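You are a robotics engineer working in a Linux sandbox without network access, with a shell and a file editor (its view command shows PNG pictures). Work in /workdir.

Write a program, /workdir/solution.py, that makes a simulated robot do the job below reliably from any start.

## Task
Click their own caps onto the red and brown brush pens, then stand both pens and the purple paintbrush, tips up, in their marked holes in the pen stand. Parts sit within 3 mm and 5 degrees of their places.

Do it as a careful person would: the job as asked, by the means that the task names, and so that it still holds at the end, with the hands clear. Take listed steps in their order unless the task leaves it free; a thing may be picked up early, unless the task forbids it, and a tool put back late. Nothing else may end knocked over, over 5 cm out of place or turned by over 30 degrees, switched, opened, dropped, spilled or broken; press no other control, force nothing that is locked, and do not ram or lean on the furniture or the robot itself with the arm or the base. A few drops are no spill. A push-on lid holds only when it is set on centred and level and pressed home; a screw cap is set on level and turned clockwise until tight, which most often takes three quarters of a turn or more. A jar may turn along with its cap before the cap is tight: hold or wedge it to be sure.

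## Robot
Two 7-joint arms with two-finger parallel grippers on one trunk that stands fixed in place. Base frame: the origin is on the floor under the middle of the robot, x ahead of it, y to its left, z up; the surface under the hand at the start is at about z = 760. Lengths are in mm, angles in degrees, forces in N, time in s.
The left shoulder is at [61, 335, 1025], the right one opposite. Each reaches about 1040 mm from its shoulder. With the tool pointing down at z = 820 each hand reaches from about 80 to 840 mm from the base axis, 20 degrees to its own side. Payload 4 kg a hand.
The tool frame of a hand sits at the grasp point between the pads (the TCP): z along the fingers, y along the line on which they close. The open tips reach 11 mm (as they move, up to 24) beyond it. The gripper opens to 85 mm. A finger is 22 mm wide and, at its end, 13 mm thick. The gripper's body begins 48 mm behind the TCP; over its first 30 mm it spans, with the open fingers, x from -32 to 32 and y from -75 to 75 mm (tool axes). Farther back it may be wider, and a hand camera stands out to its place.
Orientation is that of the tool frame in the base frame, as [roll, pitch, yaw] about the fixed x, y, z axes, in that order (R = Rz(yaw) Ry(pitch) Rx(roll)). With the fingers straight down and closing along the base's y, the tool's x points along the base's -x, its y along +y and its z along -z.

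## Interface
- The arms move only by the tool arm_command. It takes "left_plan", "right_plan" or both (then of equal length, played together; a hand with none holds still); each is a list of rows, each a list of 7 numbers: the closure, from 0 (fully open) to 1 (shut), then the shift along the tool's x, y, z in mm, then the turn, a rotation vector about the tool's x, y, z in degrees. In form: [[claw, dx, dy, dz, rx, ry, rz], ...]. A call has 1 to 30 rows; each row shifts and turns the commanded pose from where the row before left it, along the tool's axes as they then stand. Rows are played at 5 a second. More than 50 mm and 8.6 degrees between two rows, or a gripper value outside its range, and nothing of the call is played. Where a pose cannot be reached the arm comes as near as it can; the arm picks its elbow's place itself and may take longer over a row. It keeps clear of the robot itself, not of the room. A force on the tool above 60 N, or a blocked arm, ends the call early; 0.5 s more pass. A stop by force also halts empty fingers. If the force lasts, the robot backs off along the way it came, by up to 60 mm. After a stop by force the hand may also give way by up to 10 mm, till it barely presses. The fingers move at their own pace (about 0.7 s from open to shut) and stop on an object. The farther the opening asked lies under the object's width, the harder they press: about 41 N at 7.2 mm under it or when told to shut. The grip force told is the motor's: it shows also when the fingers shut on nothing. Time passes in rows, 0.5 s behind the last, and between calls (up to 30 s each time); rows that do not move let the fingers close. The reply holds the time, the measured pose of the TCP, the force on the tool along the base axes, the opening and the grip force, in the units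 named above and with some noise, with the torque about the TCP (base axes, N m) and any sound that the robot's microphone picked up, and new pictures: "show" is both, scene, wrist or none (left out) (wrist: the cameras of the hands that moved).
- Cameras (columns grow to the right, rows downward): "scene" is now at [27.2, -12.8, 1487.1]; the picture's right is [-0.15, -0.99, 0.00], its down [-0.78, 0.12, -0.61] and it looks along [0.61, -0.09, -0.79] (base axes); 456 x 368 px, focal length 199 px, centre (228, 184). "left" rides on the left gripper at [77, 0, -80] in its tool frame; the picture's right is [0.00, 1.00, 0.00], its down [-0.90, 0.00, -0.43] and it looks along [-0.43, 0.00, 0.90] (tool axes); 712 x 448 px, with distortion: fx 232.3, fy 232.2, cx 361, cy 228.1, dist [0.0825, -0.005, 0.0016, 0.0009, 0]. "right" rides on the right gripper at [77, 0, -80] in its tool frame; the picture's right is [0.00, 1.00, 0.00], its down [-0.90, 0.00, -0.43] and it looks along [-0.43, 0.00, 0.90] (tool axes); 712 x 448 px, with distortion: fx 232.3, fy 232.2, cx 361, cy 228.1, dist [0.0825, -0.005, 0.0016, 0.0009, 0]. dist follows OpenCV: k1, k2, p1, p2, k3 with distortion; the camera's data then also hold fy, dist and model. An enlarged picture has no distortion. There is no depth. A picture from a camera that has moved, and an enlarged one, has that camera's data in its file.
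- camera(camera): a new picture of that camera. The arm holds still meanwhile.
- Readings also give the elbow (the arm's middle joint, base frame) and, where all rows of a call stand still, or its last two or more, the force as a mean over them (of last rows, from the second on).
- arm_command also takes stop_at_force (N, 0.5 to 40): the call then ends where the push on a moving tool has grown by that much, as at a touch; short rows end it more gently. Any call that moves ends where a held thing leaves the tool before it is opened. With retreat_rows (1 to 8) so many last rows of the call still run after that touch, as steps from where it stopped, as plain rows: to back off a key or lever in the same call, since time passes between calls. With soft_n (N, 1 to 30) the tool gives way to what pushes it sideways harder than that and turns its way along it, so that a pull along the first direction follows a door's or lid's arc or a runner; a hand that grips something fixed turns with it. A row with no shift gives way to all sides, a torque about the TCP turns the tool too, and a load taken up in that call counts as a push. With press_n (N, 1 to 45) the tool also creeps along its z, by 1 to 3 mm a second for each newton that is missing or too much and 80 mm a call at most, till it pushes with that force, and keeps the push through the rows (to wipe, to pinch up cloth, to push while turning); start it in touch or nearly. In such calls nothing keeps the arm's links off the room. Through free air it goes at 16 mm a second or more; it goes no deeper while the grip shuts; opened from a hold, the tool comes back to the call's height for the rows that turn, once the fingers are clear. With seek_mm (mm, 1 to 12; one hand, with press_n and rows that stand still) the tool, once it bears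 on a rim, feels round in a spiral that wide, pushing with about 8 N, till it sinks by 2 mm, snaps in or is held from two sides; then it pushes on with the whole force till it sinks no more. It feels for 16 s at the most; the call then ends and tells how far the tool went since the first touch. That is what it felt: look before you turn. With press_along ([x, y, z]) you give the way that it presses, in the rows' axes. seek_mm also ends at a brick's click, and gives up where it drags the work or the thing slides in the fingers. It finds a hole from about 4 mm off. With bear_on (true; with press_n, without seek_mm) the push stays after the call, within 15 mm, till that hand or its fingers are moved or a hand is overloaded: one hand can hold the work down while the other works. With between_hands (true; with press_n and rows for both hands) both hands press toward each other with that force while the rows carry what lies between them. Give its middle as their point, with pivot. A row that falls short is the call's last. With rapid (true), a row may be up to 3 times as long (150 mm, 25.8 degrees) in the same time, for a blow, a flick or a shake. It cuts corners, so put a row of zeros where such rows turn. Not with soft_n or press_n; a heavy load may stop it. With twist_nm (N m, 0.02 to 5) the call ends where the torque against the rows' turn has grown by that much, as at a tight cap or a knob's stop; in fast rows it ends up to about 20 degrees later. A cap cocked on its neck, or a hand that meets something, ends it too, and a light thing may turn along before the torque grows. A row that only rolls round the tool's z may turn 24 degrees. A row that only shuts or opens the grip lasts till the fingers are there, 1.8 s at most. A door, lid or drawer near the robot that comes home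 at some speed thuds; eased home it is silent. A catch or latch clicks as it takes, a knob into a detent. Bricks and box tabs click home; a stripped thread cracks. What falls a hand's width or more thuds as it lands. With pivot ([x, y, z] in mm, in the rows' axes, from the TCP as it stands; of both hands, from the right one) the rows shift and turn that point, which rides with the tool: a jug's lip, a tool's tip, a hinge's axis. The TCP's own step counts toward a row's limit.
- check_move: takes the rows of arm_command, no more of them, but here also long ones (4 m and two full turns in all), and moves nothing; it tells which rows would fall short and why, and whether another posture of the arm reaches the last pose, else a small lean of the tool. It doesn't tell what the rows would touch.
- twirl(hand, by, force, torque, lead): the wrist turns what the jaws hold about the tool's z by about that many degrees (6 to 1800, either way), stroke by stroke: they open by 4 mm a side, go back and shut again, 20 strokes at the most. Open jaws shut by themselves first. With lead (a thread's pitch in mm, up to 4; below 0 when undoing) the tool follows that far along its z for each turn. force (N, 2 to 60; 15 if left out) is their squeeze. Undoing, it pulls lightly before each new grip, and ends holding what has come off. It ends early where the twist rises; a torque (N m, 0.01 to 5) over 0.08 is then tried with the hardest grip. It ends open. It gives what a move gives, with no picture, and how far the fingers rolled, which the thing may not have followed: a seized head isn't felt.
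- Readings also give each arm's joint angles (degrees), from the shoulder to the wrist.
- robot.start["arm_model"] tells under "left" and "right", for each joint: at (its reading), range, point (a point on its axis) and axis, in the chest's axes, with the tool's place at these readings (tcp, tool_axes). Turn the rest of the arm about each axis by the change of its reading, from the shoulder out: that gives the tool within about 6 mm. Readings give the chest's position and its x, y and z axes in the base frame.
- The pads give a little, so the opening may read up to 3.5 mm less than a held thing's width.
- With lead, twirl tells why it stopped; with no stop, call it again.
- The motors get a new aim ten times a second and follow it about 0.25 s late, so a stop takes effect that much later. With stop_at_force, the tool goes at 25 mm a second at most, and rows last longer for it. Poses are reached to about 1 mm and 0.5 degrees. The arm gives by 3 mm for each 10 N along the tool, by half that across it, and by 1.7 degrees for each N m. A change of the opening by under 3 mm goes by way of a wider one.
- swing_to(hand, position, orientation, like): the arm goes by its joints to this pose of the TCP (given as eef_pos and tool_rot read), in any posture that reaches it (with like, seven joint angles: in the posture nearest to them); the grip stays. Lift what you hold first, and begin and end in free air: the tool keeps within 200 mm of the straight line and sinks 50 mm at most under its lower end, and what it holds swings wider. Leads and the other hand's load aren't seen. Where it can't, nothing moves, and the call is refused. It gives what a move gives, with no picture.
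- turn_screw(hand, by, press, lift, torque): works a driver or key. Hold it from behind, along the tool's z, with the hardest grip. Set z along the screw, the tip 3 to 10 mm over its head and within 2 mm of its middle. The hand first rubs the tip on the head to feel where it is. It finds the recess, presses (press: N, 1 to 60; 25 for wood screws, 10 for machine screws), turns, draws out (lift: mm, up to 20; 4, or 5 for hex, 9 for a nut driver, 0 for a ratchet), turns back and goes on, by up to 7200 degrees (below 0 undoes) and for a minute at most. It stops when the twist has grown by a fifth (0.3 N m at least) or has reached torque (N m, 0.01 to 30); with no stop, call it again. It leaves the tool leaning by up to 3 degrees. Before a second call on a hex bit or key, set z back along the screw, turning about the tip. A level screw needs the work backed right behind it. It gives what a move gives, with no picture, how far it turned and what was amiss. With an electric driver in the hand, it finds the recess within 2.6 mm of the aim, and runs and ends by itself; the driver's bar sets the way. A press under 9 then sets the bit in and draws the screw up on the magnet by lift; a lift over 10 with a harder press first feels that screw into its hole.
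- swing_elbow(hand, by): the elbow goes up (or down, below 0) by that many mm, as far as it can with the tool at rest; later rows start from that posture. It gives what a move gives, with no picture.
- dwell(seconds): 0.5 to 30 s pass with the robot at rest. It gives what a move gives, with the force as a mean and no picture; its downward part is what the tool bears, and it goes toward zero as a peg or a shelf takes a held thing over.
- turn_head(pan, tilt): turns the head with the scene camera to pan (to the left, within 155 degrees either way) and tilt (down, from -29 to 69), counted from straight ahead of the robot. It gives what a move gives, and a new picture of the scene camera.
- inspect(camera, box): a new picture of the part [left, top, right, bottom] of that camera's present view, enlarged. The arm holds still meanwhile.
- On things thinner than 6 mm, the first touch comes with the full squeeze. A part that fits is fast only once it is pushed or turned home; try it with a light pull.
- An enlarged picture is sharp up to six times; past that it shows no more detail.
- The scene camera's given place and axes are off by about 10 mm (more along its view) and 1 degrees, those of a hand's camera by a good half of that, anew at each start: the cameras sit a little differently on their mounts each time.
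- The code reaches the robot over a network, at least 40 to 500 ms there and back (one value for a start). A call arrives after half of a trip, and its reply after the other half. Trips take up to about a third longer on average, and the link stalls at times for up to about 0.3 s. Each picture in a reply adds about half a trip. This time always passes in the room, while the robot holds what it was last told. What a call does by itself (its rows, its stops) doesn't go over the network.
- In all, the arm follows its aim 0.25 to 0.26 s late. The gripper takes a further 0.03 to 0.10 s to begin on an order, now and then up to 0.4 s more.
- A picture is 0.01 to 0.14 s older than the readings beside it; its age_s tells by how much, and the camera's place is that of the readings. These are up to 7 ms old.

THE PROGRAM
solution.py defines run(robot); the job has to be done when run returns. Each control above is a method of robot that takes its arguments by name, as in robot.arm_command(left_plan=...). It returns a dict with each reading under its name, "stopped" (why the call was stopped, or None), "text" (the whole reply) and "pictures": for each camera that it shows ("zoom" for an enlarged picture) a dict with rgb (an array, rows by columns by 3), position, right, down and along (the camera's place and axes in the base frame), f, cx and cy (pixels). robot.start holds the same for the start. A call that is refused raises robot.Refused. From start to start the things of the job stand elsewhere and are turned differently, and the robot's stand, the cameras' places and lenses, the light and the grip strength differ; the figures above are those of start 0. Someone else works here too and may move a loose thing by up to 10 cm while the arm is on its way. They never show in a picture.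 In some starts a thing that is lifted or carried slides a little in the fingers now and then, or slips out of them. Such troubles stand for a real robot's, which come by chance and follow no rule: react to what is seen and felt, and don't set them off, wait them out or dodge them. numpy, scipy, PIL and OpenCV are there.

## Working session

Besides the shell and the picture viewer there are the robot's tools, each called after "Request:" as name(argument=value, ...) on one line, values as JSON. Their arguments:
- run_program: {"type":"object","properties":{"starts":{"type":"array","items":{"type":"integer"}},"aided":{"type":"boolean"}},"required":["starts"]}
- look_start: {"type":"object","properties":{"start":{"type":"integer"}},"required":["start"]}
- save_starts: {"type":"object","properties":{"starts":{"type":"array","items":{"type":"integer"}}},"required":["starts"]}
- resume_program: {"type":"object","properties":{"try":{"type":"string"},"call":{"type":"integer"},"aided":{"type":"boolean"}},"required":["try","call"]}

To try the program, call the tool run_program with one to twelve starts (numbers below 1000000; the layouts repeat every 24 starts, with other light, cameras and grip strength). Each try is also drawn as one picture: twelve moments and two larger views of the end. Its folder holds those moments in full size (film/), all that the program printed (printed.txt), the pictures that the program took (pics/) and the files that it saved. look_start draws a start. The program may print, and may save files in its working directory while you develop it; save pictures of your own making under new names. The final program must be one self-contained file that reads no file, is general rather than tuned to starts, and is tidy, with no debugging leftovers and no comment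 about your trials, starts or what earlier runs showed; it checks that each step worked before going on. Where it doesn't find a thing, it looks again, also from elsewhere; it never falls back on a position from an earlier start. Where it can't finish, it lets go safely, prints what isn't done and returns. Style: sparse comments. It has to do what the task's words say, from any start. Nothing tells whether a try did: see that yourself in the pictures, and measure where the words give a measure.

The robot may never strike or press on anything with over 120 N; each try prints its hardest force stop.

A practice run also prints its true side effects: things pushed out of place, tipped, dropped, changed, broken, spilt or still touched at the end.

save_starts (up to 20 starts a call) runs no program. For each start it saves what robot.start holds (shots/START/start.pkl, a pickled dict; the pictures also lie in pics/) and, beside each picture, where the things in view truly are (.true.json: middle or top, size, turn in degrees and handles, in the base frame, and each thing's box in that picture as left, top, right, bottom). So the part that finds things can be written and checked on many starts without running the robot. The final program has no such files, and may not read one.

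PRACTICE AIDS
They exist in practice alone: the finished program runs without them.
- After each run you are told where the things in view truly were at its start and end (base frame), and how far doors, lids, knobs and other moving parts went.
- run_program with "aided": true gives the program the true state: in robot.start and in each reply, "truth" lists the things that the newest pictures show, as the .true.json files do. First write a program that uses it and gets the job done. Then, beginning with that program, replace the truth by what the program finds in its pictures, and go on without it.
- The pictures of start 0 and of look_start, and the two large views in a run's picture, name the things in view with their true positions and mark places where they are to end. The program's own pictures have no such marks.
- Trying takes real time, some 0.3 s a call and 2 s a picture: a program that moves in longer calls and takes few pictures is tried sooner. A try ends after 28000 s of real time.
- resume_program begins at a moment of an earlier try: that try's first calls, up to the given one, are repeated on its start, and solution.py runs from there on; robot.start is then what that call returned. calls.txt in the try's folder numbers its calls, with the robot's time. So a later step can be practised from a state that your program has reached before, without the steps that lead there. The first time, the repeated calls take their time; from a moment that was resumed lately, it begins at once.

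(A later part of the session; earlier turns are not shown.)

```bash
cd /workdir && cat dev/p0_base.py dev/p1_view.py dev/p4_hand.py
```

```text
import contextlib
import dataclasses
import functools
import itertools

import cv2
import numpy as np
from scipy import ndimage
from scipy.optimize import least_squares
from scipy.spatial.transform import Rotation

X, Y, Z = np.eye(3)


class Trouble(Exception):
    """A step didn't work; the caller may look again and retry."""


class Dropped(Trouble):
    def __init__(self, rod):
        super().__init__(f"the {rod} slipped out of the fingers")
        self.rod = rod


def unit(v):
    return np.asarray(v, float) / (np.linalg.norm(v) + 1e-12)


def turn(axis, degrees):
    return cv2.Rodrigues(unit(axis) * np.radians(degrees))[0]


def turn_vector(R):
    return Rotation.from_matrix(R).as_rotvec(degrees=True)


def angle(a, b):
    return np.degrees(np.arccos(np.clip(unit(a) @ unit(b), -1, 1)))


def heading(degrees):
    return turn(Z, degrees) @ X


def flat(v):
    return np.array([v[0], v[1], 0.0])


def frame(x, z):
    """Axes with this x, and z as near to the given one as can be."""
    x = unit(x)
    z = unit(z - (z @ x) * x)
    return np.column_stack([x, np.cross(z, x), z])


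def downward(x, pitch=0):
    """Tool axes with the fingers down and the camera toward x; a positive pitch points them forward."""
    return frame(flat(x), -Z) @ turn(Y, pitch)


def listed(v):
    return [float(a) for a in v]


# ---------------------------------------------------------------- arms

def finger_reach(gap):
    """How far the fingertips stand out beyond the TCP."""
    return 24 - 13 * (np.clip(gap, 0, 85) / 85) ** 2.7


class Chain:
    """An arm's joints: forward kinematics and a choice of roomy postures."""

    def __init__(self, model, origin, axes):
        self.at = np.array(model["at"])
        self.limits = np.array(model["range"])
        self.axes = np.array(model["axis"]) @ axes
        self.points = np.array(model["point"]) @ axes + origin
        self.tcp = np.array(model["tcp"]) @ axes + origin
        self.tool = (np.array(model["tool_axes"]) @ axes).T
        tcp, self.upright_tool, points, straight = self.forward(np.zeros(7))
        self.signs = np.sign([a[1] if i % 2 else a[2] for i, a in enumerate(straight)])
        self.shoulder = np.array([*points[0, :2], points[1, 2]])
        self.lengths = np.diff([*points[1::2, 2], tcp[2]])
        self.side = np.sign(self.shoulder[1])

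    def forward(self, q):
        R, t, points, axes = np.eye(3), np.zeros(3), [], []
        for axis, point, change in zip(self.axes, self.points, q - self.at):
            points.append(R @ point + t)
            axes.append(R @ axis)
            step = turn(axis, change)
            t, R = t + R @ (point - step @ point), R @ step
        return R @ self.tcp + t, R @ self.tool, np.array(points), axes

    def postures(self, p, R):
        """Joint angles that reach a pose, each with a cost for being cramped."""
        upper, fore, hand = self.lengths
        wrist = p - hand * R[:, 2]
        span = np.linalg.norm(wrist - self.shoulder)
        if not 265 < span < upper + fore - 6:
            return []
        line = (wrist - self.shoulder) / span
        along = (upper ** 2 - fore ** 2 + span ** 2) / (2 * span)
        up = unit(Z - line[2] * line)
        found = []
        for swivel in range(-20, 81, 10):
            out = turn(line, -self.side * swivel) @ up
            elbow = self.shoulder + along * line + np.sqrt(upper ** 2 - along ** 2) * out
            u = (elbow - self.shoulder) / upper
            q1, q2 = np.degrees([np.arctan2(u[1], u[0]), np.arccos(u[2])])
            if abs(q1) > 125:
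                q1, q2 = q1 - np.copysign(180, q1), -q2
            A = turn(Z, q1) @ turn(Y, q2)
            f = A.T @ (wrist - elbow) / fore
            q3, q4 = np.degrees([np.arctan2(f[1], f[0]), np.arccos(f[2])])
            B = (A @ turn(Z, q3) @ turn(Y, q4)).T @ R @ self.upright_tool.T
            q5, q7 = np.degrees([np.arctan2(B[1, 2], B[0, 2]), np.arctan2(B[2, 1], -B[2, 0])])
            q6 = np.degrees(np.arccos(np.clip(B[2, 2], -1, 1)))
            for wrist_angles in ((q5, q6, q7), (q5 % 360 - 180, -q6, q7 % 360 - 180)):
                q = np.array([q1, q2, q3, q4, *wrist_angles]) * self.signs
                room = np.minimum(q - self.limits[:, 0], self.limits[:, 1] - q)
                if room.min() > 4 and elbow[2] > self.shoulder[2] - 20:
                    cost = ((swivel - 25) / 40) ** 2 + 6 * (np.maximum(0, 1 - room / 25) ** 2).sum()
                    cost += 6 * max(0, 1 - q6 / 30) ** 2 + 4 * max(0, 1 - abs(q2) / 15) ** 2
                    found.append((cost + (q[4] / 120) ** 4, q))
        return found

    def balls(self, q, gap):
        """Spheres (x, y, z, radius) that cover the gripper, its camera, the wrist and the forearm."""
        p, R, points, _ = self.forward(q)
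        half = gap / 2
        fingers = [(0, side * y, z, r) for side in (-1, 1) for y, z, r in (
            (half + 6, finger_reach(gap) - 10, 13), (half + 7, -6, 14), (half + 12, -24, 17),
            (half + 18, -42, 20), (half / 2 + 30, -65, 22))]
        balls = np.array(fingers + [(0, 0, -85, 42), (77, 0, -82, 22), (45, 0, -105, 28)]
                         + [(0, 0, z, 48) for z in (-130, -180, -230, -280)], float)
        balls[:, :3] = p + balls[:, :3] @ R.T
        return np.vstack([balls, np.column_stack([np.linspace(points[5], points[3], 6), np.full(6, 55)])])


# ---------------------------------------------------------------- pictures

class Mount:
    """What is learnt about a hand camera: its mounting error and the colour it gives the desk."""

    def __init__(self):
        self.shift, self.twist = np.zeros(3), np.eye(3)
        self.wood = np.zeros(3, np.float32)


def box_points(low, high):
    return np.array(list(itertools.product(*np.linspace(low, high, 4).T)))


def gripper_boxes(p, R, gap):
    """Point clouds whose hulls enclose the fingers, their links and the palm."""
    half, reach = gap / 2, finger_reach(gap)
    finger = [((-12.5, half - 1, reach - 42), (12.5, half + 16, reach + 1.5)),
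              ((-16, half + 4, reach - 62), (16, half + 30, reach - 36)),
              ((-21, 8, -75), (21, half + 36, reach - 55))]
    clouds = [box_points(*box) * [1, side, 1] for box in finger for side in (-1, 1)]
    return [p + cloud @ R.T for cloud in clouds + [box_points((-39, -45, -140), (39, 45, -62))]]


class View:
    """A picture with its corrected camera pose; the grippers in it are masked."""

    def __init__(self, picture, mount, grippers):
        self.rgb, self.mount, self.grippers = picture["rgb"], mount, grippers
        self.told_p = np.array(picture["position"], float)
        self.told_R = frame(np.array(picture["right"]), np.array(picture["along"]))
        self.K = np.array([[picture["f"], 0, picture["cx"] - 0.5],
                           [0, picture.get("fy", picture["f"]), picture["cy"] - 0.5], [0, 0, 1]])
        self.dist = np.array(picture.get("dist", np.zeros(5)), float)

    @property
    def p(self):
        return self.told_p + self.told_R @ self.mount.shift

    @property
    def R(self):
        return self.told_R @ self.mount.twist

    def clear(self):
        mask = np.zeros(self.rgb.shape[:2], np.uint8)
        mask[2:-2, 2:-2] = 1
        for cloud in self.grippers:
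            ahead = cloud[(cloud - self.p) @ self.R[:, 2] > 5]
            if len(ahead) > 2:
                cv2.fillConvexPoly(mask, cv2.convexHull(self.project(ahead).astype(np.int32)), 0)
        return mask

    def project(self, points):
        local = (np.asarray(points) - self.p) @ self.R
        depth = np.maximum(local[..., 2], 1e-3)
        x, y = (np.clip(local[..., i] / depth, -2.5, 2.5) for i in (0, 1))
        k1, k2, p1, p2, k3 = self.dist
        r = x * x + y * y
        gain = 1 + r * (k1 + r * (k2 + r * k3))
        u = x * gain + 2 * p1 * x * y + p2 * (r + 2 * x * x)
        v = y * gain + 2 * p2 * x * y + p1 * (r + 2 * y * y)
        return np.stack([u, v], -1) * np.diag(self.K)[:2] + self.K[:2, 2]

    def bearings(self, pixels):
        """Camera-frame rays (z = 1) through these pixels."""
        pixels = np.asarray(pixels, float).reshape(-1, 1, 2)
        xy = cv2.undistortPointsIter(pixels, self.K, self.dist, None, None, (3, 30, 1e-8))[:, 0]
        return np.column_stack([xy, np.ones(len(xy))])

    def on_level(self, pixels, z):
        rays = self.bearings(pixels) @ self.R.T
        return self.p + rays * ((z - self.p[2]) / np.minimum(rays[:, 2:], -1e-3))

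    def grain(self, point):
        """The size of a pixel at that place."""
        return (point - self.p) @ self.R[:, 2] / self.K[0, 0]

    def sample(self, points):
        """Tones (log red/green, log green, log blue/green, all 0 on wood) at a grid of places, and which are seen."""
        u, v = np.moveaxis(self.project(points).astype(np.float32), -1, 0)
        rgb = cv2.remap(self.rgb.astype(np.float32), u, v, cv2.INTER_LINEAR, borderMode=cv2.BORDER_REPLICATE)
        tones = np.log(rgb + 8)
        tones[..., ::2] -= tones[..., 1:2]
        return tones - self.mount.wood, cv2.remap(self.clear, u, v, cv2.INTER_NEAREST) > 0


def ground(centre, half, pitch, z):
    steps = np.arange(-half, half + 0.01, pitch)
    return np.stack([*np.meshgrid(centre[0] + steps, centre[1] + steps), np.full((len(steps),) * 2, z)], -1)


def meet(origins_a, rays_a, origins_b, rays_b):
    """Where rays a pass nearest to rays b."""
    normal = np.cross(rays_a, rays_b)
    reach = (np.cross(origins_b - origins_a, rays_b) * normal).sum(-1) / ((normal ** 2).sum(-1) + 1e-12)
    return origins_a + rays_a * reach[..., None]


def calibrate(views, mount, level):
    """Fits a camera's mounting error and colour cast to several views of the desk; gives the desk's height."""
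    sift = cv2.SIFT_create(2000, contrastThreshold=0.015, enable_precise_upscale=True)
    features = []
    for view in views:
        grey = cv2.cvtColor(view.rgb, cv2.COLOR_RGB2GRAY)
        keys, codes = sift.detectAndCompute(cv2.normalize(grey, None, 0, 255, cv2.NORM_MINMAX), None)
        features.append((np.array([k.pt for k in keys]), codes))
    pairs = []
    for i, j in itertools.combinations(range(len(views)), 2):
        matches = np.array([(a.queryIdx, a.trainIdx)
                            for a, b in cv2.BFMatcher().knnMatch(features[i][1], features[j][1], k=2)
                            if a.distance < 0.75 * b.distance])
        if len(matches) < 10 or np.linalg.norm(views[i].p - views[j].p) < 30:
            continue
        a, b = features[i][0][matches[:, 0]], features[j][0][matches[:, 1]]
        good = np.linalg.norm(views[i].on_level(a, level) - views[j].on_level(b, level), axis=1) < 30
        good &= np.linalg.norm(a - b, axis=1) > 3
        if good.sum() >= 10:
            pairs.append(np.column_stack([np.tile([i, j], (good.sum(), 1)),
                                          views[i].bearings(a[good]), views[j].bearings(b[good])]))
    if len(pairs) < 6:
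        raise Trouble("too few features to calibrate a hand camera")
    pairs = np.vstack(pairs)
    first, second = pairs[:, :2].astype(int).T
    told_p, told_R = np.array([v.told_p for v in views]), np.array([v.told_R for v in views])

    def rays(x):
        p, R = told_p + told_R @ x[:3], told_R @ Rotation.from_rotvec(x[3:], degrees=True).as_matrix()
        return (p[first], np.einsum("nij,nj->ni", R[first], pairs[:, 2:5]),
                p[second], np.einsum("nij,nj->ni", R[second], pairs[:, 5:8]))

    def misses(x):
        pa, a, pb, b = rays(x)
        spread = np.hypot(*(np.linalg.norm(np.cross(r, pb - pa), axis=1) for r in (a, b)))
        return views[0].K[0, 0] * (np.cross(a, b) * (pb - pa)).sum(1) / spread

    x = least_squares(misses, np.zeros(6), loss="soft_l1").x
    x = least_squares(misses, x, loss="cauchy", f_scale=0.4).x
    mount.shift, mount.twist = x[:3], Rotation.from_rotvec(x[3:], degrees=True).as_matrix()
    heights = meet(*rays(x))[abs(misses(x)) < 0.5, 2]
    levels = np.arange(level - 25, level + 25, 0.25)
    density = np.exp(-0.5 * ((heights - levels[:, None]) / 0.8) ** 2).sum(1)
    peaks = (density == ndimage.maximum_filter1d(density, 13)) & (density > 0.3 * density.max())
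    level = levels[peaks][0]
    samples = [view.sample(ground(view.p, 300, 6, level)) for view in views]
    mount.wood = mount.wood + np.median(np.vstack([tones[seen] for tones, seen in samples]), 0)
    return level


# ---------------------------------------------------------------- hands

def room_between(a, b):
    """The least gap between two sets of spheres."""
    return (np.linalg.norm(a[:, None, :3] - b[:, :3], axis=-1) - a[:, 3:] - b[:, 3]).min(initial=500)


class Rig:
    """The robot with its latest readings, and what its hands have to keep clear of."""

    def __init__(self, robot):
        self.robot, self.reading = robot, dict(robot.start)
        self.level, self.snaps = 760.0, 0
        self.obstacles = np.zeros((0, 4))
        self.hands = [Hand(self, name) for name in ("left", "right")]

    def call(self, control, **arguments):
        try:
            reply = getattr(self.robot, control)(**arguments)
        except self.robot.Refused as refusal:
            raise Trouble(f"{control} was refused: {refusal}") from None
        self.reading.update(reply)
        self.snaps += "snap" in reply["text"]
        return reply

    def view(self, picture, hand):
        return View(picture, hand.mount, [box for h in self.hands for box in gripper_boxes(h.p, h.R, h.gap)])


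class Hand:
    """One arm with its gripper and camera.

    `load` is the rod that it holds, in the tool's frame, and `spot` a bare place where that can be put down.
    """

    def __init__(self, rig, name):
        start = rig.reading
        self.rig, self.name, self.closure = rig, name, 0.0
        self.load = self.spot = None
        self.chain = Chain(start["arm_model"][name], np.array(start["chest position"]),
                           np.array(start["chest axes"]))
        self.mount = Mount()
        self.lens = dict(start["pictures"][name])
        self.lens["position"] = np.array(self.lens["position"]) - self.p
        self.lens.update({key: self.R.T @ self.lens[key] for key in ("position", "right", "along")})

    def read(self, key):
        return np.array(self.rig.reading[f"{self.name}_{key}"], float)

    @property
    def p(self):
        return self.read("eef_pos")

    @property
    def R(self):
        return Rotation.from_euler("xyz", self.read("tool_rot"), degrees=True).as_matrix()

    @property
    def q(self):
        return self.read("joint angles")

    @property
    def gap(self):
        return float(self.read("finger_gap"))

    @property
    def held(self):
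        return self.load.carried(self.p, self.R)

    def note(self, rod):
        """Remembers where the held rod sits in the fingers."""
        self.load = rod.carried(-self.R.T @ self.p, self.R.T)

    def check_load(self):
        if self.load and self.gap < 3:
            lost, self.load = self.held, None
            raise Dropped(lost)

    # planning

    def posture(self, p, R):
        """The best joint angles for a pose and their cost, which is infinite if it's out of reach."""
        found = [(cost + abs(q - self.q).max() / 150, q) for cost, q in self.chain.postures(p, R)]
        return min(found, key=lambda entry: entry[0], default=(np.inf, None))

    def balls(self, q, gap):
        balls = self.chain.balls(q, gap)
        if not self.load:
            return balls
        rod = self.load.carried(*self.chain.forward(q)[:2])
        return np.vstack([balls, np.column_stack([rod.at(np.linspace(0, rod.length, 12)), np.full(12, 7)])])

    def clearance(self, q, gap=None, others=True):
        """How far the hand and its load would keep from the stand and the other arm, and from the desk."""
        balls = self.balls(q, self.gap if gap is None else gap)
        things = [hand.balls(hand.q, hand.gap) for hand in self.rig.hands if others and hand is not self]
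        return room_between(balls, np.vstack([self.rig.obstacles, *things])), \
            (balls[:, 2] - balls[:, 3]).min() - self.rig.level

    def leg(self, start, end, depth=3):
        """Postures up to `end` between which the joints keep the tool near a straight line."""
        (a, *_), (b, *_), (middle, R, *_) = (self.chain.forward(q) for q in (start, end, (start + end) / 2))
        if depth and np.linalg.norm(middle - (a + b) / 2) > 12:
            found = [q for _, q in self.chain.postures((a + b) / 2, R)]
            q = min(found, key=lambda q: abs(q - (start + end) / 2).max(), default=None)
            if q is not None and abs(q - (start + end) / 2).max() < 45:
                return self.leg(start, q, depth - 1) + self.leg(q, end, depth - 1)
        return [end]

    def route(self, goal, headroom):
        """Postures on the way to the goal, no higher than it takes to keep clear."""
        ends = [self.chain.forward(q)[:2] for q in (self.q, goal)]
        wanted = np.min([self.clearance(self.q), self.clearance(goal), (30, headroom)], 0) - 5
        options = []
        for altitude in self.rig.level + np.array([0, 90, 150, 210, 280, 350]):
            raised = [min((q for _, q in self.chain.postures(np.array([*p[:2], altitude]), R)),
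                          key=lambda q: abs(q - near).max(), default=None)
                      for (p, R), near in zip(ends, (self.q, goal)) if p[2] < altitude - 10]
            stops = [self.q] + [q for q in raised if q is not None] + [goal]
            path = [q for a, b in zip(stops, stops[1:]) for q in self.leg(a, b)]
            room = np.min([self.clearance(q) for a, b in zip([self.q] + path, path)
                           for q in np.linspace(a, b, 2 + int(abs(b - a).max() / 4))], 0)
            if (room >= wanted).all():
                return path
            if (room >= np.minimum(wanted, (8, max(headroom - 25, 15)))).all():
                options.append(((wanted - room).max(), path))
        if not options:
            raise Trouble(f"no clear way for the {self.name} hand")
        return min(options, key=lambda option: option[0])[1]

    # moving

    def swing(self, p, R, like=None):
        """A short move by the joints, which ends more exactly than rows do."""
        try:
            reply = self.rig.call("swing_to", hand=self.name, position=listed(p),
                                  orientation=listed(Rotation.from_matrix(R).as_euler("xyz", degrees=True)),
                                  like=listed(self.q if like is None else like))
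            stopped = reply["stopped"]
        except Trouble:
            stopped = self.move(p, R, stop_at_force=10)
        self.check_load()
        if stopped or np.linalg.norm(self.p - p) > 8:
            raise Trouble(f"the {self.name} hand didn't get there: {stopped}")

    def travel(self, p, R, headroom=40):
        goal = self.posture(p, R)[1]
        if goal is None or self.clearance(goal)[0] < -8:
            raise Trouble(f"a pose is out of the {self.name} hand's reach")
        for q in self.route(goal, headroom)[:-1]:
            self.swing(*self.chain.forward(q)[:2], q)
        self.swing(p, R, goal)

    def move(self, p, R=None, speed=100, rest=0, **options):
        """A straight move by rows; gives the reason if it was cut short."""
        shift = p - self.p
        spin = np.zeros(3) if R is None else turn_vector(self.R.T @ R)
        count = int(np.ceil(max(5 * np.linalg.norm(shift) / speed, np.linalg.norm(spin) / 8, 1)))
        axes = (self.R @ turn(spin, np.linalg.norm(spin) * k / count) for k in range(count))
        return self.play([[*A.T @ shift / count, *spin / count] for A in axes] + [[0] * 6] * rest, **options)

    def play(self, steps, **options):
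        rows = [listed([self.closure, *step]) for step in steps]
        for i in range(0, len(rows), 30):
            reply = self.rig.call("arm_command", **{self.name + "_plan": rows[i:i + 30]}, **options)
            self.check_load()
            if reply["stopped"] or "out of reach" in reply["text"]:
                return reply["stopped"] or "out of reach"
        return None

    def open_to(self, gap):
        closure = float(np.clip(1 - gap / 85, 0, 1))
        if closure != self.closure:
            self.closure, self.load = closure, None
            self.play([[0] * 6] * 2)

    def park(self):
        side = self.chain.side
        place = np.array([330, side * 480, self.rig.level + 270])
        if np.linalg.norm(self.p - place) > 10:
            self.travel(place, downward(heading(180 + side * 20)), 110)

    # looking

    def picture(self, points=None):
        """The camera's whole view, or the part round these places enlarged."""
        if points is None:
            return self.rig.view(self.rig.call("camera", camera=self.name)["pictures"][self.name], self)
        whole = dict(self.lens, **{key: self.R @ self.lens[key] for key in ("position", "right", "along")})
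        whole["position"] = whole["position"] + self.p
        pixels = View(whole, self.mount, []).project(points)
        size = np.array(whole["rgb"].shape[1::-1])
        low = np.clip(pixels.min(0) - 12, 0, size - 70)
        high = np.clip(pixels.max(0) + 12, low + 70, size)
        reply = self.rig.call("inspect", camera=self.name, box=[int(v) for v in (*low, *high)])
        return self.rig.view(reply["pictures"]["zoom"], self)

    def vantage(self, target, distance, outlooks, aims=((-0.17, 0, 1),), headroom=100):
        """The cheapest pose with the camera that far from the target, along one of the outlooks (the best first)."""
        eye = self.lens["position"]
        options = []
        for (rank, outlook), aim, roll in itertools.product(enumerate(outlooks), map(unit, aims), range(0, 360, 30)):
            R = frame(-outlook, heading(roll)) @ frame(aim, X).T
            p = target + distance * outlook - R @ eye
            cost, q = self.posture(p, R)
            if q is not None:
                options.append((cost + rank / 2 + (angle(R[:, 2], -Z) / 30) ** 2, p, R, q))
        for cost, p, R, q in sorted(options, key=lambda option: option[0]):
            if (np.array(self.clearance(q, 85)) > (25, headroom)).all():
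                return cost, p, R
        return np.inf, None, None

    def look_from(self, target, distance, outlooks, **options):
        cost, p, R = self.vantage(target, distance, outlooks, **options)
        if p is None:
            raise Trouble(f"the {self.name} hand can't get a view")
        self.open_to(85)
        self.travel(p, R, options.get("headroom", 100))
```

```bash
cd /workdir && cat dev/p3_find.py && cat dev/x9.py && cat dev/off.py && cat dev/lg.sh dev/sum.py && ls runs | tail -40
```

```text
# ---------------------------------------------------------------- pens, caps and brush

SHOULDER = 93.3
OUTLINES = {
    "pen": ([0, 3, 35, SHOULDER, 93.4, 109, 114, 119.5, 131], [4.4, 4.55, 5.1, 5.1, 4.3, 4.3, 3.2, 2.7, 0.3]),
    "cap": ([0, 1.5, 46], [5.4, 6.0, 6.0]),
    "capped pen": ([0, 3, 35, SHOULDER, 93.4, 139.4], [4.4, 4.55, 5.1, 5.1, 6.0, 6.0]),
    "paintbrush": ([0, 50, 90, 105, 137.5, 171, 180, 187], [2.8, 3.3, 3.65, 3.65, 2.5, 2.1, 2.0, 0.3]),
}
BODIES = {"pen": (2, 118), "cap": (2, 45), "capped pen": (2, 138), "paintbrush": (2, 137)}

# A finish is three tones followed by the leeway of each.
PLASTIC = {"red": (1.4, -1.55, 0.14, 0.6, 0.8, 0.3), "brown": (0.35, -1.2, -0.07, 0.24, 0.8, 0.25),
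           "purple": (0.11, -1.2, 0.3, 0.18, 0.7, 0.25)}
NIB = {"red": (0.66, -1.7, 0.13, 0.33, 0.8, 0.3), "brown": (0.17, -1.6, 0.1, 0.19, 0.8, 0.3)}
BLACK, WHITE_PRINT = (-0.1, -1.3, 0.16, 0.17, 0.9, 0.25), (-0.11, -0.8, 0.15, 0.17, 1.8, 0.25)
GOLD, GOLD_PRINT = (0.22, -0.3, -0.4, 0.25, 0.8, 0.45), (0.15, -0.8, 0, 0.2, 1.2, 0.7)
COPPER, HAIR = (0.2, -0.5, -0.25, 0.2, 1.0, 0.35), (0.15, -1.0, -0.15, 0.25, 1.0, 0.5)
DESK = (0, -0.15, 0, 0.5, 0.9, 2.0)


@dataclasses.dataclass
class Rod:
    """A long thing. Stations count in mm from its butt, or from a cap's closed end."""
    kind: str
    colour: str
    base: np.ndarray = None
    along: np.ndarray = None
    match: float = 0.0

    @property
    def length(self):
        return OUTLINES[self.kind][0][-1]

    @property
    def middle(self):
        return self.at(self.length / 2)

    @property
    def bands(self):
        """Finishes along the rod, each with the station where it ends."""
        own = PLASTIC[self.colour]
        if self.kind == "cap":
            return [(46, own)]
        if self.kind == "paintbrush":
            rings = [band for s in (6.2, 11.2, 16.2) for band in ((s, own), (s + 3.2, GOLD))]
            return rings + [(46, own), (101, GOLD_PRINT), (137.5, own), (171, COPPER), (185, HAIR)]
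        barrel = [(3, own), (24, BLACK), (80, WHITE_PRINT), (88.5, BLACK), (90.2, own)]
        if self.kind == "pen":
            return barrel + [(119.2, BLACK), (130, NIB[self.colour])]
        return barrel + [(SHOULDER, BLACK), (139.4, own)]

    def at(self, stations):
        return self.base + np.multiply.outer(stations, self.along)

    def radius(self, stations):
        return np.interp(stations, *OUTLINES[self.kind])

    def but(self, **changes):
        return dataclasses.replace(self, **changes)

    def carried(self, p, R):
        """The rod after a turn by R and a shift by p."""
        return self.but(base=p + R @ self.base, along=R @ self.along)

    def reversed(self):
        return self.but(base=self.at(self.length), along=-self.along)

    def __str__(self):
        return f"{self.colour} {self.kind}"


def ink(tones):
    """0 on wood; about 1.5 and more on black and on coloured plastic."""
    return 2 * np.maximum(tones[..., 0], 0) - tones[..., 1]


def sight(view, rod, span, reach):
    """Follows the rod's two edges in a view.

    Gives the direction across it, its offsets that way at the span's ends, and the edges' mean strength.
    """
    stations = np.linspace(*span, min(int(span[1] - span[0]), 60))
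    across = unit(np.cross(rod.along, rod.middle - view.p))
    step = 0.2 if reach < 5 else 0.4
    lateral = np.arange(-reach - 9, reach + 9.01, step)
    tones, seen = view.sample(rod.at(stations)[:, None] + lateral[:, None] * across)
    blur = max(0.4, step, 0.5 * view.grain(rod.middle))
    gain = np.hypot(blur, 1.2 * view.grain(rod.middle)) / step
    light = np.exp(-0.5 * ink(tones))
    if reach >= 5:
        light = ndimage.grey_opening(light, (1, 15))
    slope = ndimage.gaussian_filter1d(light, blur / step, axis=1, order=1)
    slope = np.tanh(slope * gain / 0.15) * ndimage.minimum_filter1d(seen, 5, axis=1)
    rows, share, radii = np.arange(len(stations)), np.linspace(0, 1, len(stations)), rod.radius(stations)
    best = np.zeros(2)
    for width, pitch in ((reach, 2 * step), (0.5, 0.0625)):
        trials = np.arange(-width, width + 1e-6, pitch)
        first, last = np.meshgrid(best[0] + trials, best[1] + trials)
        centres = first[..., None] * (1 - share) + last[..., None] * share - lateral[0]
        grid = np.broadcast_to(rows, centres.shape)
        a, b = (side * ndimage.map_coordinates(slope, [grid, (centres + side * radii) / step], order=1)
                for side in (-1, 1))
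        scores = ((a + b) / 4 + np.minimum(a, b) / 2).mean(-1)
        best = np.array([first.flat[scores.argmax()], last.flat[scores.argmax()]])
    return across, best, scores.max()


def align(rod, views, reach, span=None):
    """Moves the rod sideways onto its edges in the views; with one view it keeps its height."""
    span = np.array(span or BODIES[rod.kind], float)
    up = unit(Z - rod.along[2] * rod.along)
    for width in (reach, 1.6):
        across, offsets, strengths = map(np.array, zip(*(sight(view, rod, span, width) for view in views)))
        holds = [rod.along, up] if len(views) == 1 else [rod.along]
        moves = np.linalg.lstsq(np.vstack([across, holds]), np.vstack([offsets, np.zeros((len(holds), 2))]),
                                rcond=0.1)[0]
        first, last = rod.at(span) + moves.T
        along = unit(last - first)
        rod = rod.but(base=first - span[0] * along, along=along)
    return rod.but(match=strengths.min())


def slide(rod, view, reach):
    """Moves the rod lengthwise onto its colour bands in a view; also gives the mm of it that don't match."""
    step, margin = 0.5, 8
    stations = np.arange(-margin - reach, rod.length + margin + reach + 0.01, step)
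    radii = rod.radius(stations)[:, None]
    to_eye = view.p - rod.at(stations)
    ahead = to_eye @ rod.along
    out = to_eye[0] - ahead[0] * rod.along
    facing = unit(out)
    lateral = np.array([-0.3, 0, 0.3])[:, None, None] * np.cross(rod.along, facing)
    tones, seen = view.sample(rod.at(stations) + radii * (0.95 * facing + lateral))
    tones, seen = tones.mean(0), seen.all(0)

    model = stations[int(reach / step):len(stations) - int(reach / step)]
    ends, finishes = map(np.array, zip(*rod.bands))
    slant = np.interp([0, rod.length], stations, ahead) / np.linalg.norm(out)
    start = 2 * rod.radius(0) * min(slant[0], 0)
    ends = np.array([start, *ends[:-1], ends[-1] + 2 * rod.radius(rod.length) * max(slant[1], 0)])
    finish = np.vstack([DESK, finishes, DESK])[np.searchsorted(ends, model)]
    finish = ndimage.gaussian_filter1d(finish, (0.2 + 0.8 * view.grain(rod.middle)) / step, axis=0)
    expected, leeway = finish[:, :3], finish[:, 3:] + 1.5 * abs(np.gradient(finish[:, :3], axis=0))
    windows = np.lib.stride_tricks.sliding_window_view
    misses = (((windows(tones, len(model), axis=0) - expected.T) / leeway.T) ** 2).sum(1)
    misses = np.where(windows(seen, len(model)), 1 - np.exp(-misses ** 2), 0.3).sum(1) * step
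    shifts = np.arange(len(misses)) * step - reach
    best = np.argmin(misses + 0.02 * abs(shifts))
    return rod.but(base=rod.at(shifts[best])), misses[best]


def trace(rod, views, reach, span=None, play=None):
    """Fits the rod to the views, sideways and lengthwise; `match` tells how well it fits."""
    rod = align(rod, views, reach, span)
    rod, miss = min((slide(rod, view, play or 2 * reach) for view in views), key=lambda fit: fit[1])
    rod = align(rod, views, 1.6, span)
    return rod.but(match=min(rod.match / 0.45, 1) * np.exp(-miss / (85 if rod.kind == "paintbrush" else 28)))


def search(view, rod, level, count=14):
    """Likely places of this rod lying anywhere in the view, best first."""
    pitch, (first, last) = 1.5, BODIES[rod.kind]
    radius = rod.radius(rod.length / 2)
    centre = view.on_level(np.array(view.rgb.shape[1::-1]) / 2, level)[0]
    grid = ground(centre, min(400 * view.grain(centre), 360), pitch, level + radius)
    tones, seen = view.sample(grid)
    red, blue = tones[..., 0], tones[..., 2]
    own = PLASTIC[rod.colour]
    off_hue = {"cap": np.maximum(0.6 * own[0] - red, red - 1.5 * own[0]), "pen": red - 0.2, "capped pen": 0 * red,
               "paintbrush": np.maximum(abs(red - own[0]) - 0.15, 0.1 - blue)}[rod.kind]
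    likeness = np.clip(ink(tones) - 0.3, 0, 0.6) / 0.6 * np.exp(-(np.maximum(off_hue, 0) / 0.15) ** 2) * seen
    likeness = cv2.morphologyEx(likeness.astype(np.float32), cv2.MORPH_CLOSE, np.ones((3, 3)))
    size, half = len(grid), int(round(radius / pitch))
    bar = np.ones(int((last - first) / pitch) | 1)
    bar = np.concatenate([[-0.04] * 5, bar / len(bar), [-0.04] * 5])
    best, headings = np.zeros((size, size), np.float32), np.zeros((size, size))
    for degrees in range(0, 180, 3):
        spin = cv2.getRotationMatrix2D(((size - 1) / 2,) * 2, degrees, 1)
        streaks = cv2.sepFilter2D(cv2.warpAffine(likeness, spin, (size, size)), -1, bar, np.ones(1))
        flanks = [np.maximum(np.roll(streaks, side * (half + 2), 0), 0) for side in (-1, 1)]
        score = cv2.blur(streaks, (1, 2 * half - 1)) - 0.7 * np.minimum(*flanks) - 0.2 * np.maximum(*flanks)
        score -= 0.8 * np.maximum(cv2.blur(streaks, (1, 61)) - 0.25, 0)
        score = cv2.warpAffine(score, spin, (size, size), flags=cv2.INTER_LINEAR | cv2.WARP_INVERSE_MAP)
        headings[score > best] = degrees
        best = np.maximum(best, score)
    found = []
    for _ in range(count):
        i = np.unravel_index(best.argmax(), best.shape)
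        if best[i] < 0.25:
            break
        along = heading(headings[i])
        offsets = grid - grid[i]
        best[(abs(offsets @ along) < 0.6 * last) & (abs(offsets @ np.cross(Z, along)) < radius + 1.5)] = 0
        fit = max((trace(rod.but(base=grid[i] - way * (first + last) / 2, along=way), [view], 6, play=30)
                   for way in (along, -along)), key=lambda fit: fit.match)
        if rod.kind == "pen":
            twin = fit.but(colour="red" if rod.colour == "brown" else "brown")
            pointed = sight(view, fit, (110, 127), 0.8)[2] > 0.25
            if not pointed or slide(twin, view, 3)[1] < slide(fit, view, 3)[1]:
                fit.match *= 0.6
        found.append(fit)
    return sorted(found, key=lambda fit: -fit.match)


def hollowness(view, cap):
    """How much darker than its side the cap's forward end looks, where it is darkest."""
    across = unit(np.cross(cap.along, Z))
    up = np.cross(across, cap.along)
    a, b = (offsets[..., None] for offsets in np.meshgrid(*[np.linspace(-1, 1, 15)] * 2))
    end, side = (view.sample(points)[0][..., :2].sum(-1) for points in (
        cap.at(cap.length) + 2.5 * a * across + 5 * b * up, cap.at(30) + 8 * a * cap.along + 3 * b * across + 5.5 * up))
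    return np.median(side) - np.percentile(end, 10)


def clutter(view, points):
    """Where a level grid of places shows something other than bare wood, and which of them are seen."""
    tones, seen = view.sample(points)
    red, green, blue = np.moveaxis(cv2.GaussianBlur(tones, (0, 0), 0.8), -1, 0)
    strange = np.hypot(red / 0.12, blue / np.where(blue > 0, 0.11, 0.26)) + np.maximum(-green - 0.7, 0) / 0.3
    return (strange > 1) & seen, seen


# ---------------------------------------------------------------- pen stand

RINGS = {"red": PLASTIC["red"], "brown": PLASTIC["brown"], "purple": (0.41, -1.05, 0.8, 0.3, 0.8, 0.35)}
RING_RADIUS, STAND_HEIGHT = 14, 42


def likeness_to(tones, finish):
    return np.exp(-(((tones - np.float32(finish[:3])) / np.float32(finish[3:])) ** 2).sum(-1) ** 2)


def find_rings(view, top):
    """The centres of the stand's marked holes by colour: all three in a row, else the likeliest one, if any."""
    pitch = 1.5
    centre = view.on_level(np.array(view.rgb.shape[1::-1]) / 2, top)[0]
    grid = ground(centre, min(400 * view.grain(centre), 360), pitch, top)
    tones, seen = view.sample(grid)
    r = np.linalg.norm(ground([0, 0], 21, pitch, 0), axis=-1)
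    ring, surround = ((low < r) & (r < high) for low, high in ((9, 13), (16, 20)))
    light = cv2.filter2D(np.float32(ink(tones) < 0.5), -1, surround / surround.sum())
    choices = []
    for finish in RINGS.values():
        score = cv2.filter2D(likeness_to(tones, finish) * seen, -1, ring / ring.sum()) * light
        peaks = (score == ndimage.maximum_filter(score, 15)) & (score > 0.3)
        choices.append(sorted(zip(score[peaks], grid[peaks]), key=lambda peak: -peak[0])[:5])
    singles = [(*peaks[0], colour) for colour, peaks in zip(RINGS, choices) if peaks and peaks[0][0] > 0.6]
    best, found = 0, {colour: centre for _, centre, colour in sorted(singles, key=lambda peak: peak[0])[-1:]}
    for triple in itertools.product(*choices):
        scores, centres = zip(*triple)
        near, second, far = sorted(np.linalg.norm(a - b) for a, b in itertools.combinations(centres, 2))
        if 34 < near and second < 50 and near + second - far < 1.5 and sum(scores) > best:
            best, found = sum(scores), dict(zip(RINGS, centres))
    return found


def fit_ring(view, centre, colour):
    """A ring's centre from its outer edge, on the level given."""
    spokes = np.array([heading(degrees) for degrees in range(0, 360, 4)])
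    for reach in (5, 1.5):
        radii = RING_RADIUS + np.arange(-reach, reach + 0.01, 0.1)
        tones, seen = view.sample(centre + spokes[:, None] * radii[:, None])
        slope = ndimage.gaussian_filter1d(np.exp(-0.5 * ink(tones)), 4, axis=1, order=1) * seen
        own = likeness_to(view.sample(centre + spokes[:, None] * (radii[:, None] - 2))[0], RINGS[colour])
        strength = slope * own
        clean = strength.max(1) > 0.5 * np.percentile(strength.max(1), 75)
        if clean.sum() < 35 or strength.max() < 0.01:
            raise Trouble(f"the {colour} ring can't be made out")
        edge = (spokes * radii[strength.argmax(1)][:, None])[clean, :2]
        x = least_squares(lambda x: np.linalg.norm(edge - x[:2], axis=1) - x[2], [0, 0, RING_RADIUS],
                          loss="soft_l1" if reach > 2 else "cauchy", f_scale=0.2).x
        centre = centre + [x[0], x[1], 0]
    return centre

# fault injection (dev only): my own drops, wrong beliefs about the load and about places
import os
SEED = int(os.getcwd().split("start")[-1]); RNG = np.random.default_rng(SEED)
LEFT = {"drop": 4, "slide": 3, "move": 2, "stand": 1}
_call2 = Rig.call
def call(self, control, **a):
    r = _call2(self, control, **a)
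    for h in self.hands:
        if control == "swing_to" and a["hand"] == h.name and h.load and h.gap > 3 and h.p[2] > self.level + 45:
            u = RNG.random()
            if u < (0.05 if h.load.kind in ("pen", "cap") else 0.09) and LEFT["drop"]:
                LEFT["drop"] -= 1; say("FAULT drop", h.name, show(h.held)); print("FAULT drop", h.load, h.held.middle.round())
                _call2(self, "arm_command", **{h.name + "_plan": [[1 - (h.gap + 5) / 85] + [0] * 6] * 3})
                _call2(self, "arm_command", **{h.name + "_plan": [[1.0] + [0] * 6] * 2})
            elif u > 0.96 and LEFT["slide"] and abs(h.load.along[1]) < 0.5:
                LEFT["slide"] -= 1; d, deg = RNG.uniform(-7, 7), RNG.uniform(-8, 8); say("FAULT slide", h.name, h.load, round(d, 1), round(deg, 1))
                c = np.array([0, 0, 18.]); S = turn(Y, deg); h.load = h.load.carried(c - S @ c + d * h.load.along, S)
    return r
Rig.call = call
_pick = Job.pick
def pick(self, grip, spot):
    if RNG.random() < 0.15 and LEFT["move"]:
        LEFT["move"] -= 1; d = heading(RNG.uniform(0, 360)) * RNG.uniform(10, 90); say("FAULT move", grip.rod, d.round())
        grip.rod = grip.rod.but(base=grip.rod.base + d); self.last_seen[str(grip.rod)] = grip.rod
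    return _pick(self, grip, spot)
Job.pick = pick
_sp = Job.standing_pose
def standing_pose(self, butt):
    if RNG.random() < 0.2 and LEFT["stand"] and not self.filled:
        LEFT["stand"] -= 1; d = heading(RNG.uniform(0, 360)) * RNG.uniform(10, 90); say("FAULT stand", d.round())
        self.rings = {k: v + d for k, v in self.rings.items()}; self.note_stand(); butt = butt + d
    return _sp(self, butt)
Job.standing_pose = standing_pose
exec(open('/workdir/dev/rv.py').read())
class Fake:
    class Refused(Exception): pass
    def __init__(s,n): s.start=pickle.load(open(f'/workdir/shots/{n}/start.pkl','rb'))
def setq(h,q,gap=None):
    q=np.array(q,float); p,R=h.chain.forward(q)[:2]; r=h.rig.reading
    r[h.name+'_eef_pos']=p; r[h.name+'_tool_rot']=Rotation.from_matrix(R).as_euler('xyz',degrees=True); r[h.name+'_joint angles']=q
    if gap is not None: r[h.name+'_finger_gap']=gap
def state(job,run,n):
    for l in open(f'/workdir/runs/{run}/log.txt'):
        m=re.match(r'\s*\. (\d+) \S+ (\w) t=.* gap (\S+) q \[(.*?)\]',l)
        if m and int(m[1])<=n: setq(job.rig.hands[m[2]=='r'],m[4].split(),float(m[3]))
    V,M,level=pickle.load(open(f'/workdir/runs/{run}/views.pkl','rb'))
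    hs=[v for v in V if v[0]<=n][-1][3]
    for h,x in zip(job.rig.hands,hs): h.load=x[3] and Rod(**x[3])
def probe(h,goal,headroom):
    ends=[h.chain.forward(q)[:2] for q in (h.q,goal)]
    print('start',np.round(h.clearance(h.q)),'goal',np.round(h.clearance(goal)),goal.round())
    for altitude in h.rig.level + np.array([0, 90, 150, 210, 280, 350]):
        raised = [min((q for _, q in h.chain.postures(np.array([*p[:2], altitude]), R)), key=lambda q: abs(q - near).max(), default=None) for (p, R), near in zip(ends, (h.q, goal)) if p[2] < altitude - 10]
        stops = [h.q] + [q for q in raised if q is not None] + [goal]
        path = [q for a, b in zip(stops, stops[1:]) for q in h.leg(a, b)]
        qs=[q for a, b in zip([h.q] + path, path) for q in np.linspace(a, b, 2 + int(abs(b - a).max() / 4))]
        c=np.array([h.clearance(q) for q in qs]); i=c[:,0].argmin()
        print(altitude,[q is not None for q in raised],c.min(0).round(),h.chain.forward(qs[i])[0].round(),np.round(h.clearance(qs[i],others=False)))
#!/bin/bash
# usage: lg.sh rundir  -> condensed log without motion lines
grep -v '^ *\. ' runs/$1/log.txt | cut -c1-${2:-190}
import re,sys,glob,numpy as np
for d in sorted(glob.glob(f'runs/{sys.argv[1]}_*')):
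    L=open(d+'/log.txt').read()
    first={}
    for k,mid,hd in re.findall(r'< find  = \[<(.*?) mid \[(.*?)\] hd (\S+)',L): first.setdefault(k,(np.array(mid.split(),float)[:2].round().astype(int),hd))
    ref=first['red pen'][0]
    print(d[5:],ref,' '.join(f"{k.split()[0][:2]}{k.split()[1][:3]}{v[0]-ref}" for k,v in first.items() if 'capped' not in k and k!='red pen'),
      '| pair',L.count('> sight_pair'),'hole',L.count('> sight_hole'),'again',L.count('> take_again'),'out',L.count('> set_out'),'trouble',L.count('> recover')-1)
    print('     holl',[ (round(abs(float(a)-float(b)),2)) for a,b in zip(*[iter(re.findall(r'< hollowness.* = (\S+)',L))]*2)],
       'pick',min(re.findall(r'< pick .* m (\S+)>',L)),'hole',min(re.findall(r'< sight_hole .* m (\S+)>',L)),'surv',min(re.findall(r'< survey .*? m (\S+)>',L)),
       'z',re.findall(r'< sight_hole  = \[<.*? mid \[.* (\S+?) ?\] hd',L))
011_start5
011_start6
011_start7
011_start8
012_start0
012_start10
012_start11
012_start12
012_start13
012_start14
012_start15
012_start16
012_start17
012_start9
013_start1003
013_start117
013_start142
013_start167
013_start2050
013_start31337
013_start42
013_start500012
013_start67
013_start92
014_start0
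014_start1
014_start2
014_start3
014_start4
014_start5
014_start6
014_start7
015_start10
015_start11
015_start12
015_start13
015_start6
015_start7
015_start8
015_start9
```

```bash
cd /workdir && cat dev/dbg.py dev/x8.py dev/rv.py; for r in 015_start9 015_start8; do echo == $r; cat runs/$r/printed.txt | cut -c1-200; done
```

```text
# ================================================================ DEV ONLY
import pickle, time, traceback
np.set_printoptions(precision=2, suppress=True, linewidth=220)
LOG = open("log.txt", "w"); VIEWS = []; NCALL = [0]; DEPTH = [0]; RIG = []
def say(*a):
    print(" " * DEPTH[0] + " ".join(str(x) for x in a), file=LOG, flush=True)
def show(v):
    if isinstance(v, Rod):
        if v.base is None: return str(v)
        return f"<{v} mid {v.middle.round(1)} hd {np.degrees(np.arctan2(v.along[1], v.along[0])):.1f} el {np.degrees(np.arcsin(np.clip(v.along[2],-1,1))):.1f} m {v.match:.2f}>"
    if isinstance(v, Grip): return f"<grip {v.hand.name} {v.rod} s{v.station} p{v.pitch} w{v.way} e{int(v.endwise)} o{v.offset} crowd {v.crowding:.0f} cost {v.cost:.1f}>"
    if isinstance(v, Hand): return v.name
    if isinstance(v, View): return f"V{getattr(v,'n','')}"
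    if isinstance(v, (list, tuple)): return "[" + " ".join(show(x) for x in v[:3]) + ("…" if len(v) > 3 else "") + "]"
    if isinstance(v, dict): return "{" + " ".join(f"{k}:{show(x)}" for k, x in v.items()) + "}"
    if callable(v): return "fn"
    if isinstance(v, np.ndarray): return str(v.round(1)) if v.size < 8 else "arr"
    if isinstance(v, (float, np.floating)): return f"{v:.2f}"
    return str(v)
def watch(owner, name, enter=True):
    f = owner[name] if isinstance(owner, dict) else getattr(owner, name)
    def g(*a, **k):
        args = " ".join(show(x) for x in (a if isinstance(owner, dict) else a[1:]))
        if enter: say(f"> {name} {args} @{NCALL[0]} t={RIG[0].reading['t'] if RIG else 0}")
        DEPTH[0] += 1
        try: r = f(*a, **k)
        except Trouble as e:
            say(f"! {name}: {e}"); raise
        finally: DEPTH[0] -= 1
        if name == "pick": say("< pick", show(a[1].rod), "gap", a[1].hand.gap)
        if r is not None: say(f"< {name} {'' if enter else args[:60]} = {show(r)}")
        return r
    if isinstance(owner, dict): owner[name] = g
    else: setattr(owner, name, g)
_call = Rig.call
def call(self, control, **a):
    if not RIG: RIG.append(self)
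    NCALL[0] += 1
    try: r = _call(self, control, **a)
    except Trouble as e:
        say(f". {NCALL[0]} {control} REFUSED {e}"); NCALL[0] -= 1; raise
    extra = [l[:200] for l in r["text"].split("\n")[1:] if l and not l.startswith(("left_", "right_", "chest", "head", "left joint", "right joint", "t:"))]
    for h in self.hands:
        if h.name + "_plan" in a or a.get("hand") == h.name:
            e = f" err {np.linalg.norm(h.p - a['position']):.1f} dq {abs(h.q - a['like']).max():.0f}" if control == "swing_to" else ""
            say(f". {NCALL[0]} {control[:5]} {h.name[0]} t={r['t']} p {h.p.round(1)}{e} F {h.read('mean force' if h.name + '_mean force' in r else 'wrist_force').round(1)} gap {h.gap} q {h.q.round().astype(int)} {r['stopped'] or ''} {extra or ''}")
    if "truth" in r:
        for t in r["truth"]:
            if t["name"].startswith(("red", "brown", "round", "pen st")):
                now = (t["centre"], t["yaw"], t["tilt"])
                if TRUTH.get(t["name"]) != now: say("  T", t["name"], *now)
                TRUTH[t["name"]] = now
    return r
TRUTH = {}
Rig.call = call
_view = Rig.view
def view(self, picture, hand):
    v = _view(self, picture, hand); v.n = NCALL[0]
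    VIEWS.append((NCALL[0], hand.name, {k: x for k, x in picture.items() if k != "rgb"}, [(h.p, h.R, h.gap, h.load and dataclasses.asdict(h.load)) for h in self.hands]))
    return v
Rig.view = view
for n in "calibrate find find_stand free_spot facing pick lay set_out ready ready_cap cap_pen line_up stand sight_pair standing_pose sight_hole press insert recover survey take_again check_stand set_down".split():
    if hasattr(Job, n): watch(Job, n)
watch(Job, "choose", False)
for n in "search hollowness".split(): watch(globals(), n, False)
def dump(job):
    pickle.dump((VIEWS, {h.name: vars(h.mount) for h in job.rig.hands}, job.level), open("views.pkl", "wb"))

_do = Job.do
def do(self):
    JOB.append(self)
    try: _do(self)
    except Exception: say(traceback.format_exc()); print(traceback.format_exc()[-600:]); raise
JOB = []; Job.do = do; _run = run
def run(robot):
    try: _run(robot)
    finally: dump(JOB[0])
exec(open('/workdir/dev/lib.py').read())
import glob,re,json
def run_views(run):
    d=f'/workdir/runs/{run}'; V,M,level=pickle.load(open(d+'/views.pkl','rb'))
    files=sorted(f for f in glob.glob(d+'/pics/*.png') if not os.path.basename(f).startswith('000'))
    files.sort(key=lambda f:int(os.path.basename(f).split('_')[0]))
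    assert len(files)==len(V),(len(files),len(V))
    mounts={}
    for h in M: mounts[h]=Mount(); vars(mounts[h]).update(M[h])
    out={}
    for f,(n,h,pic,hands) in zip(files,V):
        v=View(dict(pic,rgb=cv2.imread(f)[...,::-1].copy()),mounts[h],[b for p,R,g,_ in hands for b in gripper_boxes(p,R,g)])
        v.hands=hands; v.file=f; v.hand=h; v.n=n; out[n]=v
    return out,level
def held(v,i):
    p,R,g,l=v.hands[i]; return Rod(**l).carried(p,R)
def truth_at(run,n):
    T={}; 
    for l in open(f'/workdir/runs/{run}/log.txt'):
        m=re.match(r'\s*\. (\d+) ',l)
        if m and int(m[1])>n: break
        m=re.match(r'\s*T (.*) \[(.*)\] (\S+) (\S+)',l)
        if m: T[m[1]]=dict(centre=np.array(eval(m[2])),yaw=float(m[3]),tilt=float(m[4]))
    return T
def sheet(ims,cols,name='/workdir/m.png',W=430,H=300):
    o=[]
    for t,im in ims:
        im=np.clip(im,0,255).astype(np.uint8); k=min(W/im.shape[1],H/im.shape[0]); im=cv2.resize(im,None,fx=k,fy=k,interpolation=cv2.INTER_AREA)
        c=np.zeros((H,W,3),np.uint8); c[:im.shape[0],:im.shape[1]]=im[:H,:W]; cv2.putText(c,str(t),(3,14),0,.5,(0,0,255),1); o.append(c)
    while len(o)%cols: o.append(o[0]*0)
    save(name,np.vstack([np.hstack(o[i:i+cols]) for i in range(0,len(o),cols)]))
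def draw(v,rod,im=None,col=(0,255,0)):
    im=v.rgb.copy() if im is None else im
    s=np.linspace(0,rod.length,40); a=unit(np.cross(rod.along,rod.middle-v.p))
    pts=np.vstack([rod.at(s)+rod.radius(s)[:,None]*a,(rod.at(s)-rod.radius(s)[:,None]*a)[::-1]])
    cv2.polylines(im,[np.round(v.project(pts)*16).astype(np.int32)],True,col,1,cv2.LINE_AA,4); return im
== 015_start9
FAULT drop red pen [435. 264. 842.]
Setback: the red pen slipped out of the fingers
Setback: the brown pen isn't where it was
FAULT drop red capped pen [360. 132. 843.]
Setback: the red capped pen slipped out of the fingers
FAULT drop brown capped pen [380. 220. 806.]
Setback: the brown capped pen slipped out of the fingers
FAULT drop purple paintbrush [ 423. -246.  930.]
Setback: the purple paintbrush slipped out of the fingers
Setback: the purple paintbrush isn't where it was
Setback: no clear way for the right hand
Setback: no clear way for the right hand
Setback: no clear way for the right hand
Setback: no clear way for the right hand
Setback: the left hand didn't get there: out of reach
Setback: the left hand didn't get there: out of reach
Setback: the left hand didn't get there: out of reach
Setback: the left hand didn't get there: out of reach
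Not done: stand the purple paintbrush in its hole
== 015_start8
Setback: the red pen isn't where it was
FAULT drop brown cap [483. 100. 815.]
Setback: the brown cap slipped out of the fingers
Setback: the red cap isn't where it was
FAULT drop brown capped pen [386. 272. 806.]
Setback: the brown capped pen slipped out of the fingers
FAULT drop brown capped pen [ 399. -141.  875.]
Setback: the left hand didn't get there: None
FAULT drop brown capped pen [ 412. -122.  875.]
Both pens are capped, and all three stand in their holes.
```

```bash
cd /workdir && for r in 015_start6 015_start7 015_start10 015_start11 015_start12 015_start13; do echo == $r; cat runs/$r/printed.txt | cut -c1-200 | head -30; done
```

```text
== 015_start6
FAULT drop red pen [406. 193. 815.]
Setback: the red pen slipped out of the fingers
Setback: the brown cap isn't where it was
Setback: the brown cap isn't where it was
FAULT drop brown pen [432. 288. 815.]
Setback: the brown pen slipped out of the fingers
FAULT drop purple paintbrush [ 400. -183.  925.]
Setback: the left hand didn't get there: None
Setback: the purple paintbrush can't be found
Setback: the purple paintbrush can't be found
Setback: the purple paintbrush can't be found
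FAULT drop purple paintbrush [ 398. -194.  925.]
Setback: the purple paintbrush can't be made out over its hole
Setback: a pose is out of the left hand's reach
Setback: a pose is out of the left hand's reach
Setback: a pose is out of the left hand's reach
Setback: a pose is out of the left hand's reach
Setback: a pose is out of the left hand's reach
Not done: stand the purple paintbrush in its hole
== 015_start7
FAULT drop red pen [371. 220. 834.]
Setback: the red pen slipped out of the fingers
FAULT drop brown cap [425. 110. 837.]
Setback: the brown cap slipped out of the fingers
FAULT drop brown pen [392. 244. 840.]
Setback: the red cap isn't where it was
FAULT drop red pen [364. 221. 833.]
Setback: the purple ring can't be made out
Both pens are capped, and all three stand in their holes.
== 015_start10
Setback: the red pen isn't where it was
Setback: the purple ring can't be made out
FAULT drop purple paintbrush [ 435. -158.  941.]
FAULT drop brown capped pen [409. -70. 881.]
Setback: the brown capped pen slipped out of the fingers
^^^^^^^^^^^^^^^^^^^^^^^^^^^^^^^^^^^^^^^^^^^^
  File "solution.py", line 662, in clearance
    balls = self.balls(q, self.gap if gap is None else gap)
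  File "solution.py", line 654, in balls
    balls = self.chain.balls(q, gap)
  File "solution.py", line 132, in balls
    p, R, points, _ = self.forward(q)
                      ~~~~~~~~~~~~^^^
  File "solution.py", line 90, in forward
    for axis, point, change in zip(self.axes, self.points, q - self.at):
                                                           ~~^~~~~~~~~
TypeError: unsupported operand type(s) for -: 'NoneType' and 'float'

Traceback (most recent call last):
  File "solution.py", line 1466, in run
    try: _run(robot)
         ~~~~^^^^^^^
  File "solution.py", line 1385, in run
    job.do()
    ~~~~~~^^
  File "solution.py", line 1462, in do
== 015_start11
Setback: the red pen isn't where it was
Setback: the brown pen isn't where it was
FAULT drop red capped pen [376. 228. 806.]
Setback: the red capped pen slipped out of the fingers
FAULT drop brown pen [414. 162. 815.]
Setback: the brown pen slipped out of the fingers
FAULT drop brown cap [435.  27. 821.]
Setback: the brown cap slipped out of the fingers
FAULT drop brown cap [439.  35. 820.]
Setback: the brown cap slipped out of the fingers
Both pens are capped, and all three stand in their holes.
== 015_start12
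Setback: the red cap isn't where it was
Setback: the brown cap isn't where it was
FAULT drop purple paintbrush [ 463. -237.  920.]
Setback: the purple paintbrush slipped out of the fingers
FAULT drop purple paintbrush [410.  40. 806.]
Setback: the purple paintbrush slipped out of the fingers
FAULT drop purple paintbrush [389. -44. 904.]
Setback: the purple paintbrush slipped out of the fingers
FAULT drop red capped pen [371. 219. 831.]
Setback: the red capped pen slipped out of the fingers
Both pens are capped, and all three stand in their holes.
== 015_start13
FAULT drop red pen [390. 241. 841.]
Setback: the red pen slipped out of the fingers
Setback: the red pen isn't where it was
Setback: the red pen isn't where it was
FAULT drop purple paintbrush [ 483. -255.  911.]
Setback: the purple paintbrush slipped out of the fingers
FAULT drop purple paintbrush [ 400. -383.  925.]
Setback: the left hand didn't get there: None
FAULT drop purple paintbrush [389. -55. 896.]
Both pens are capped, and all three stand in their holes.
```

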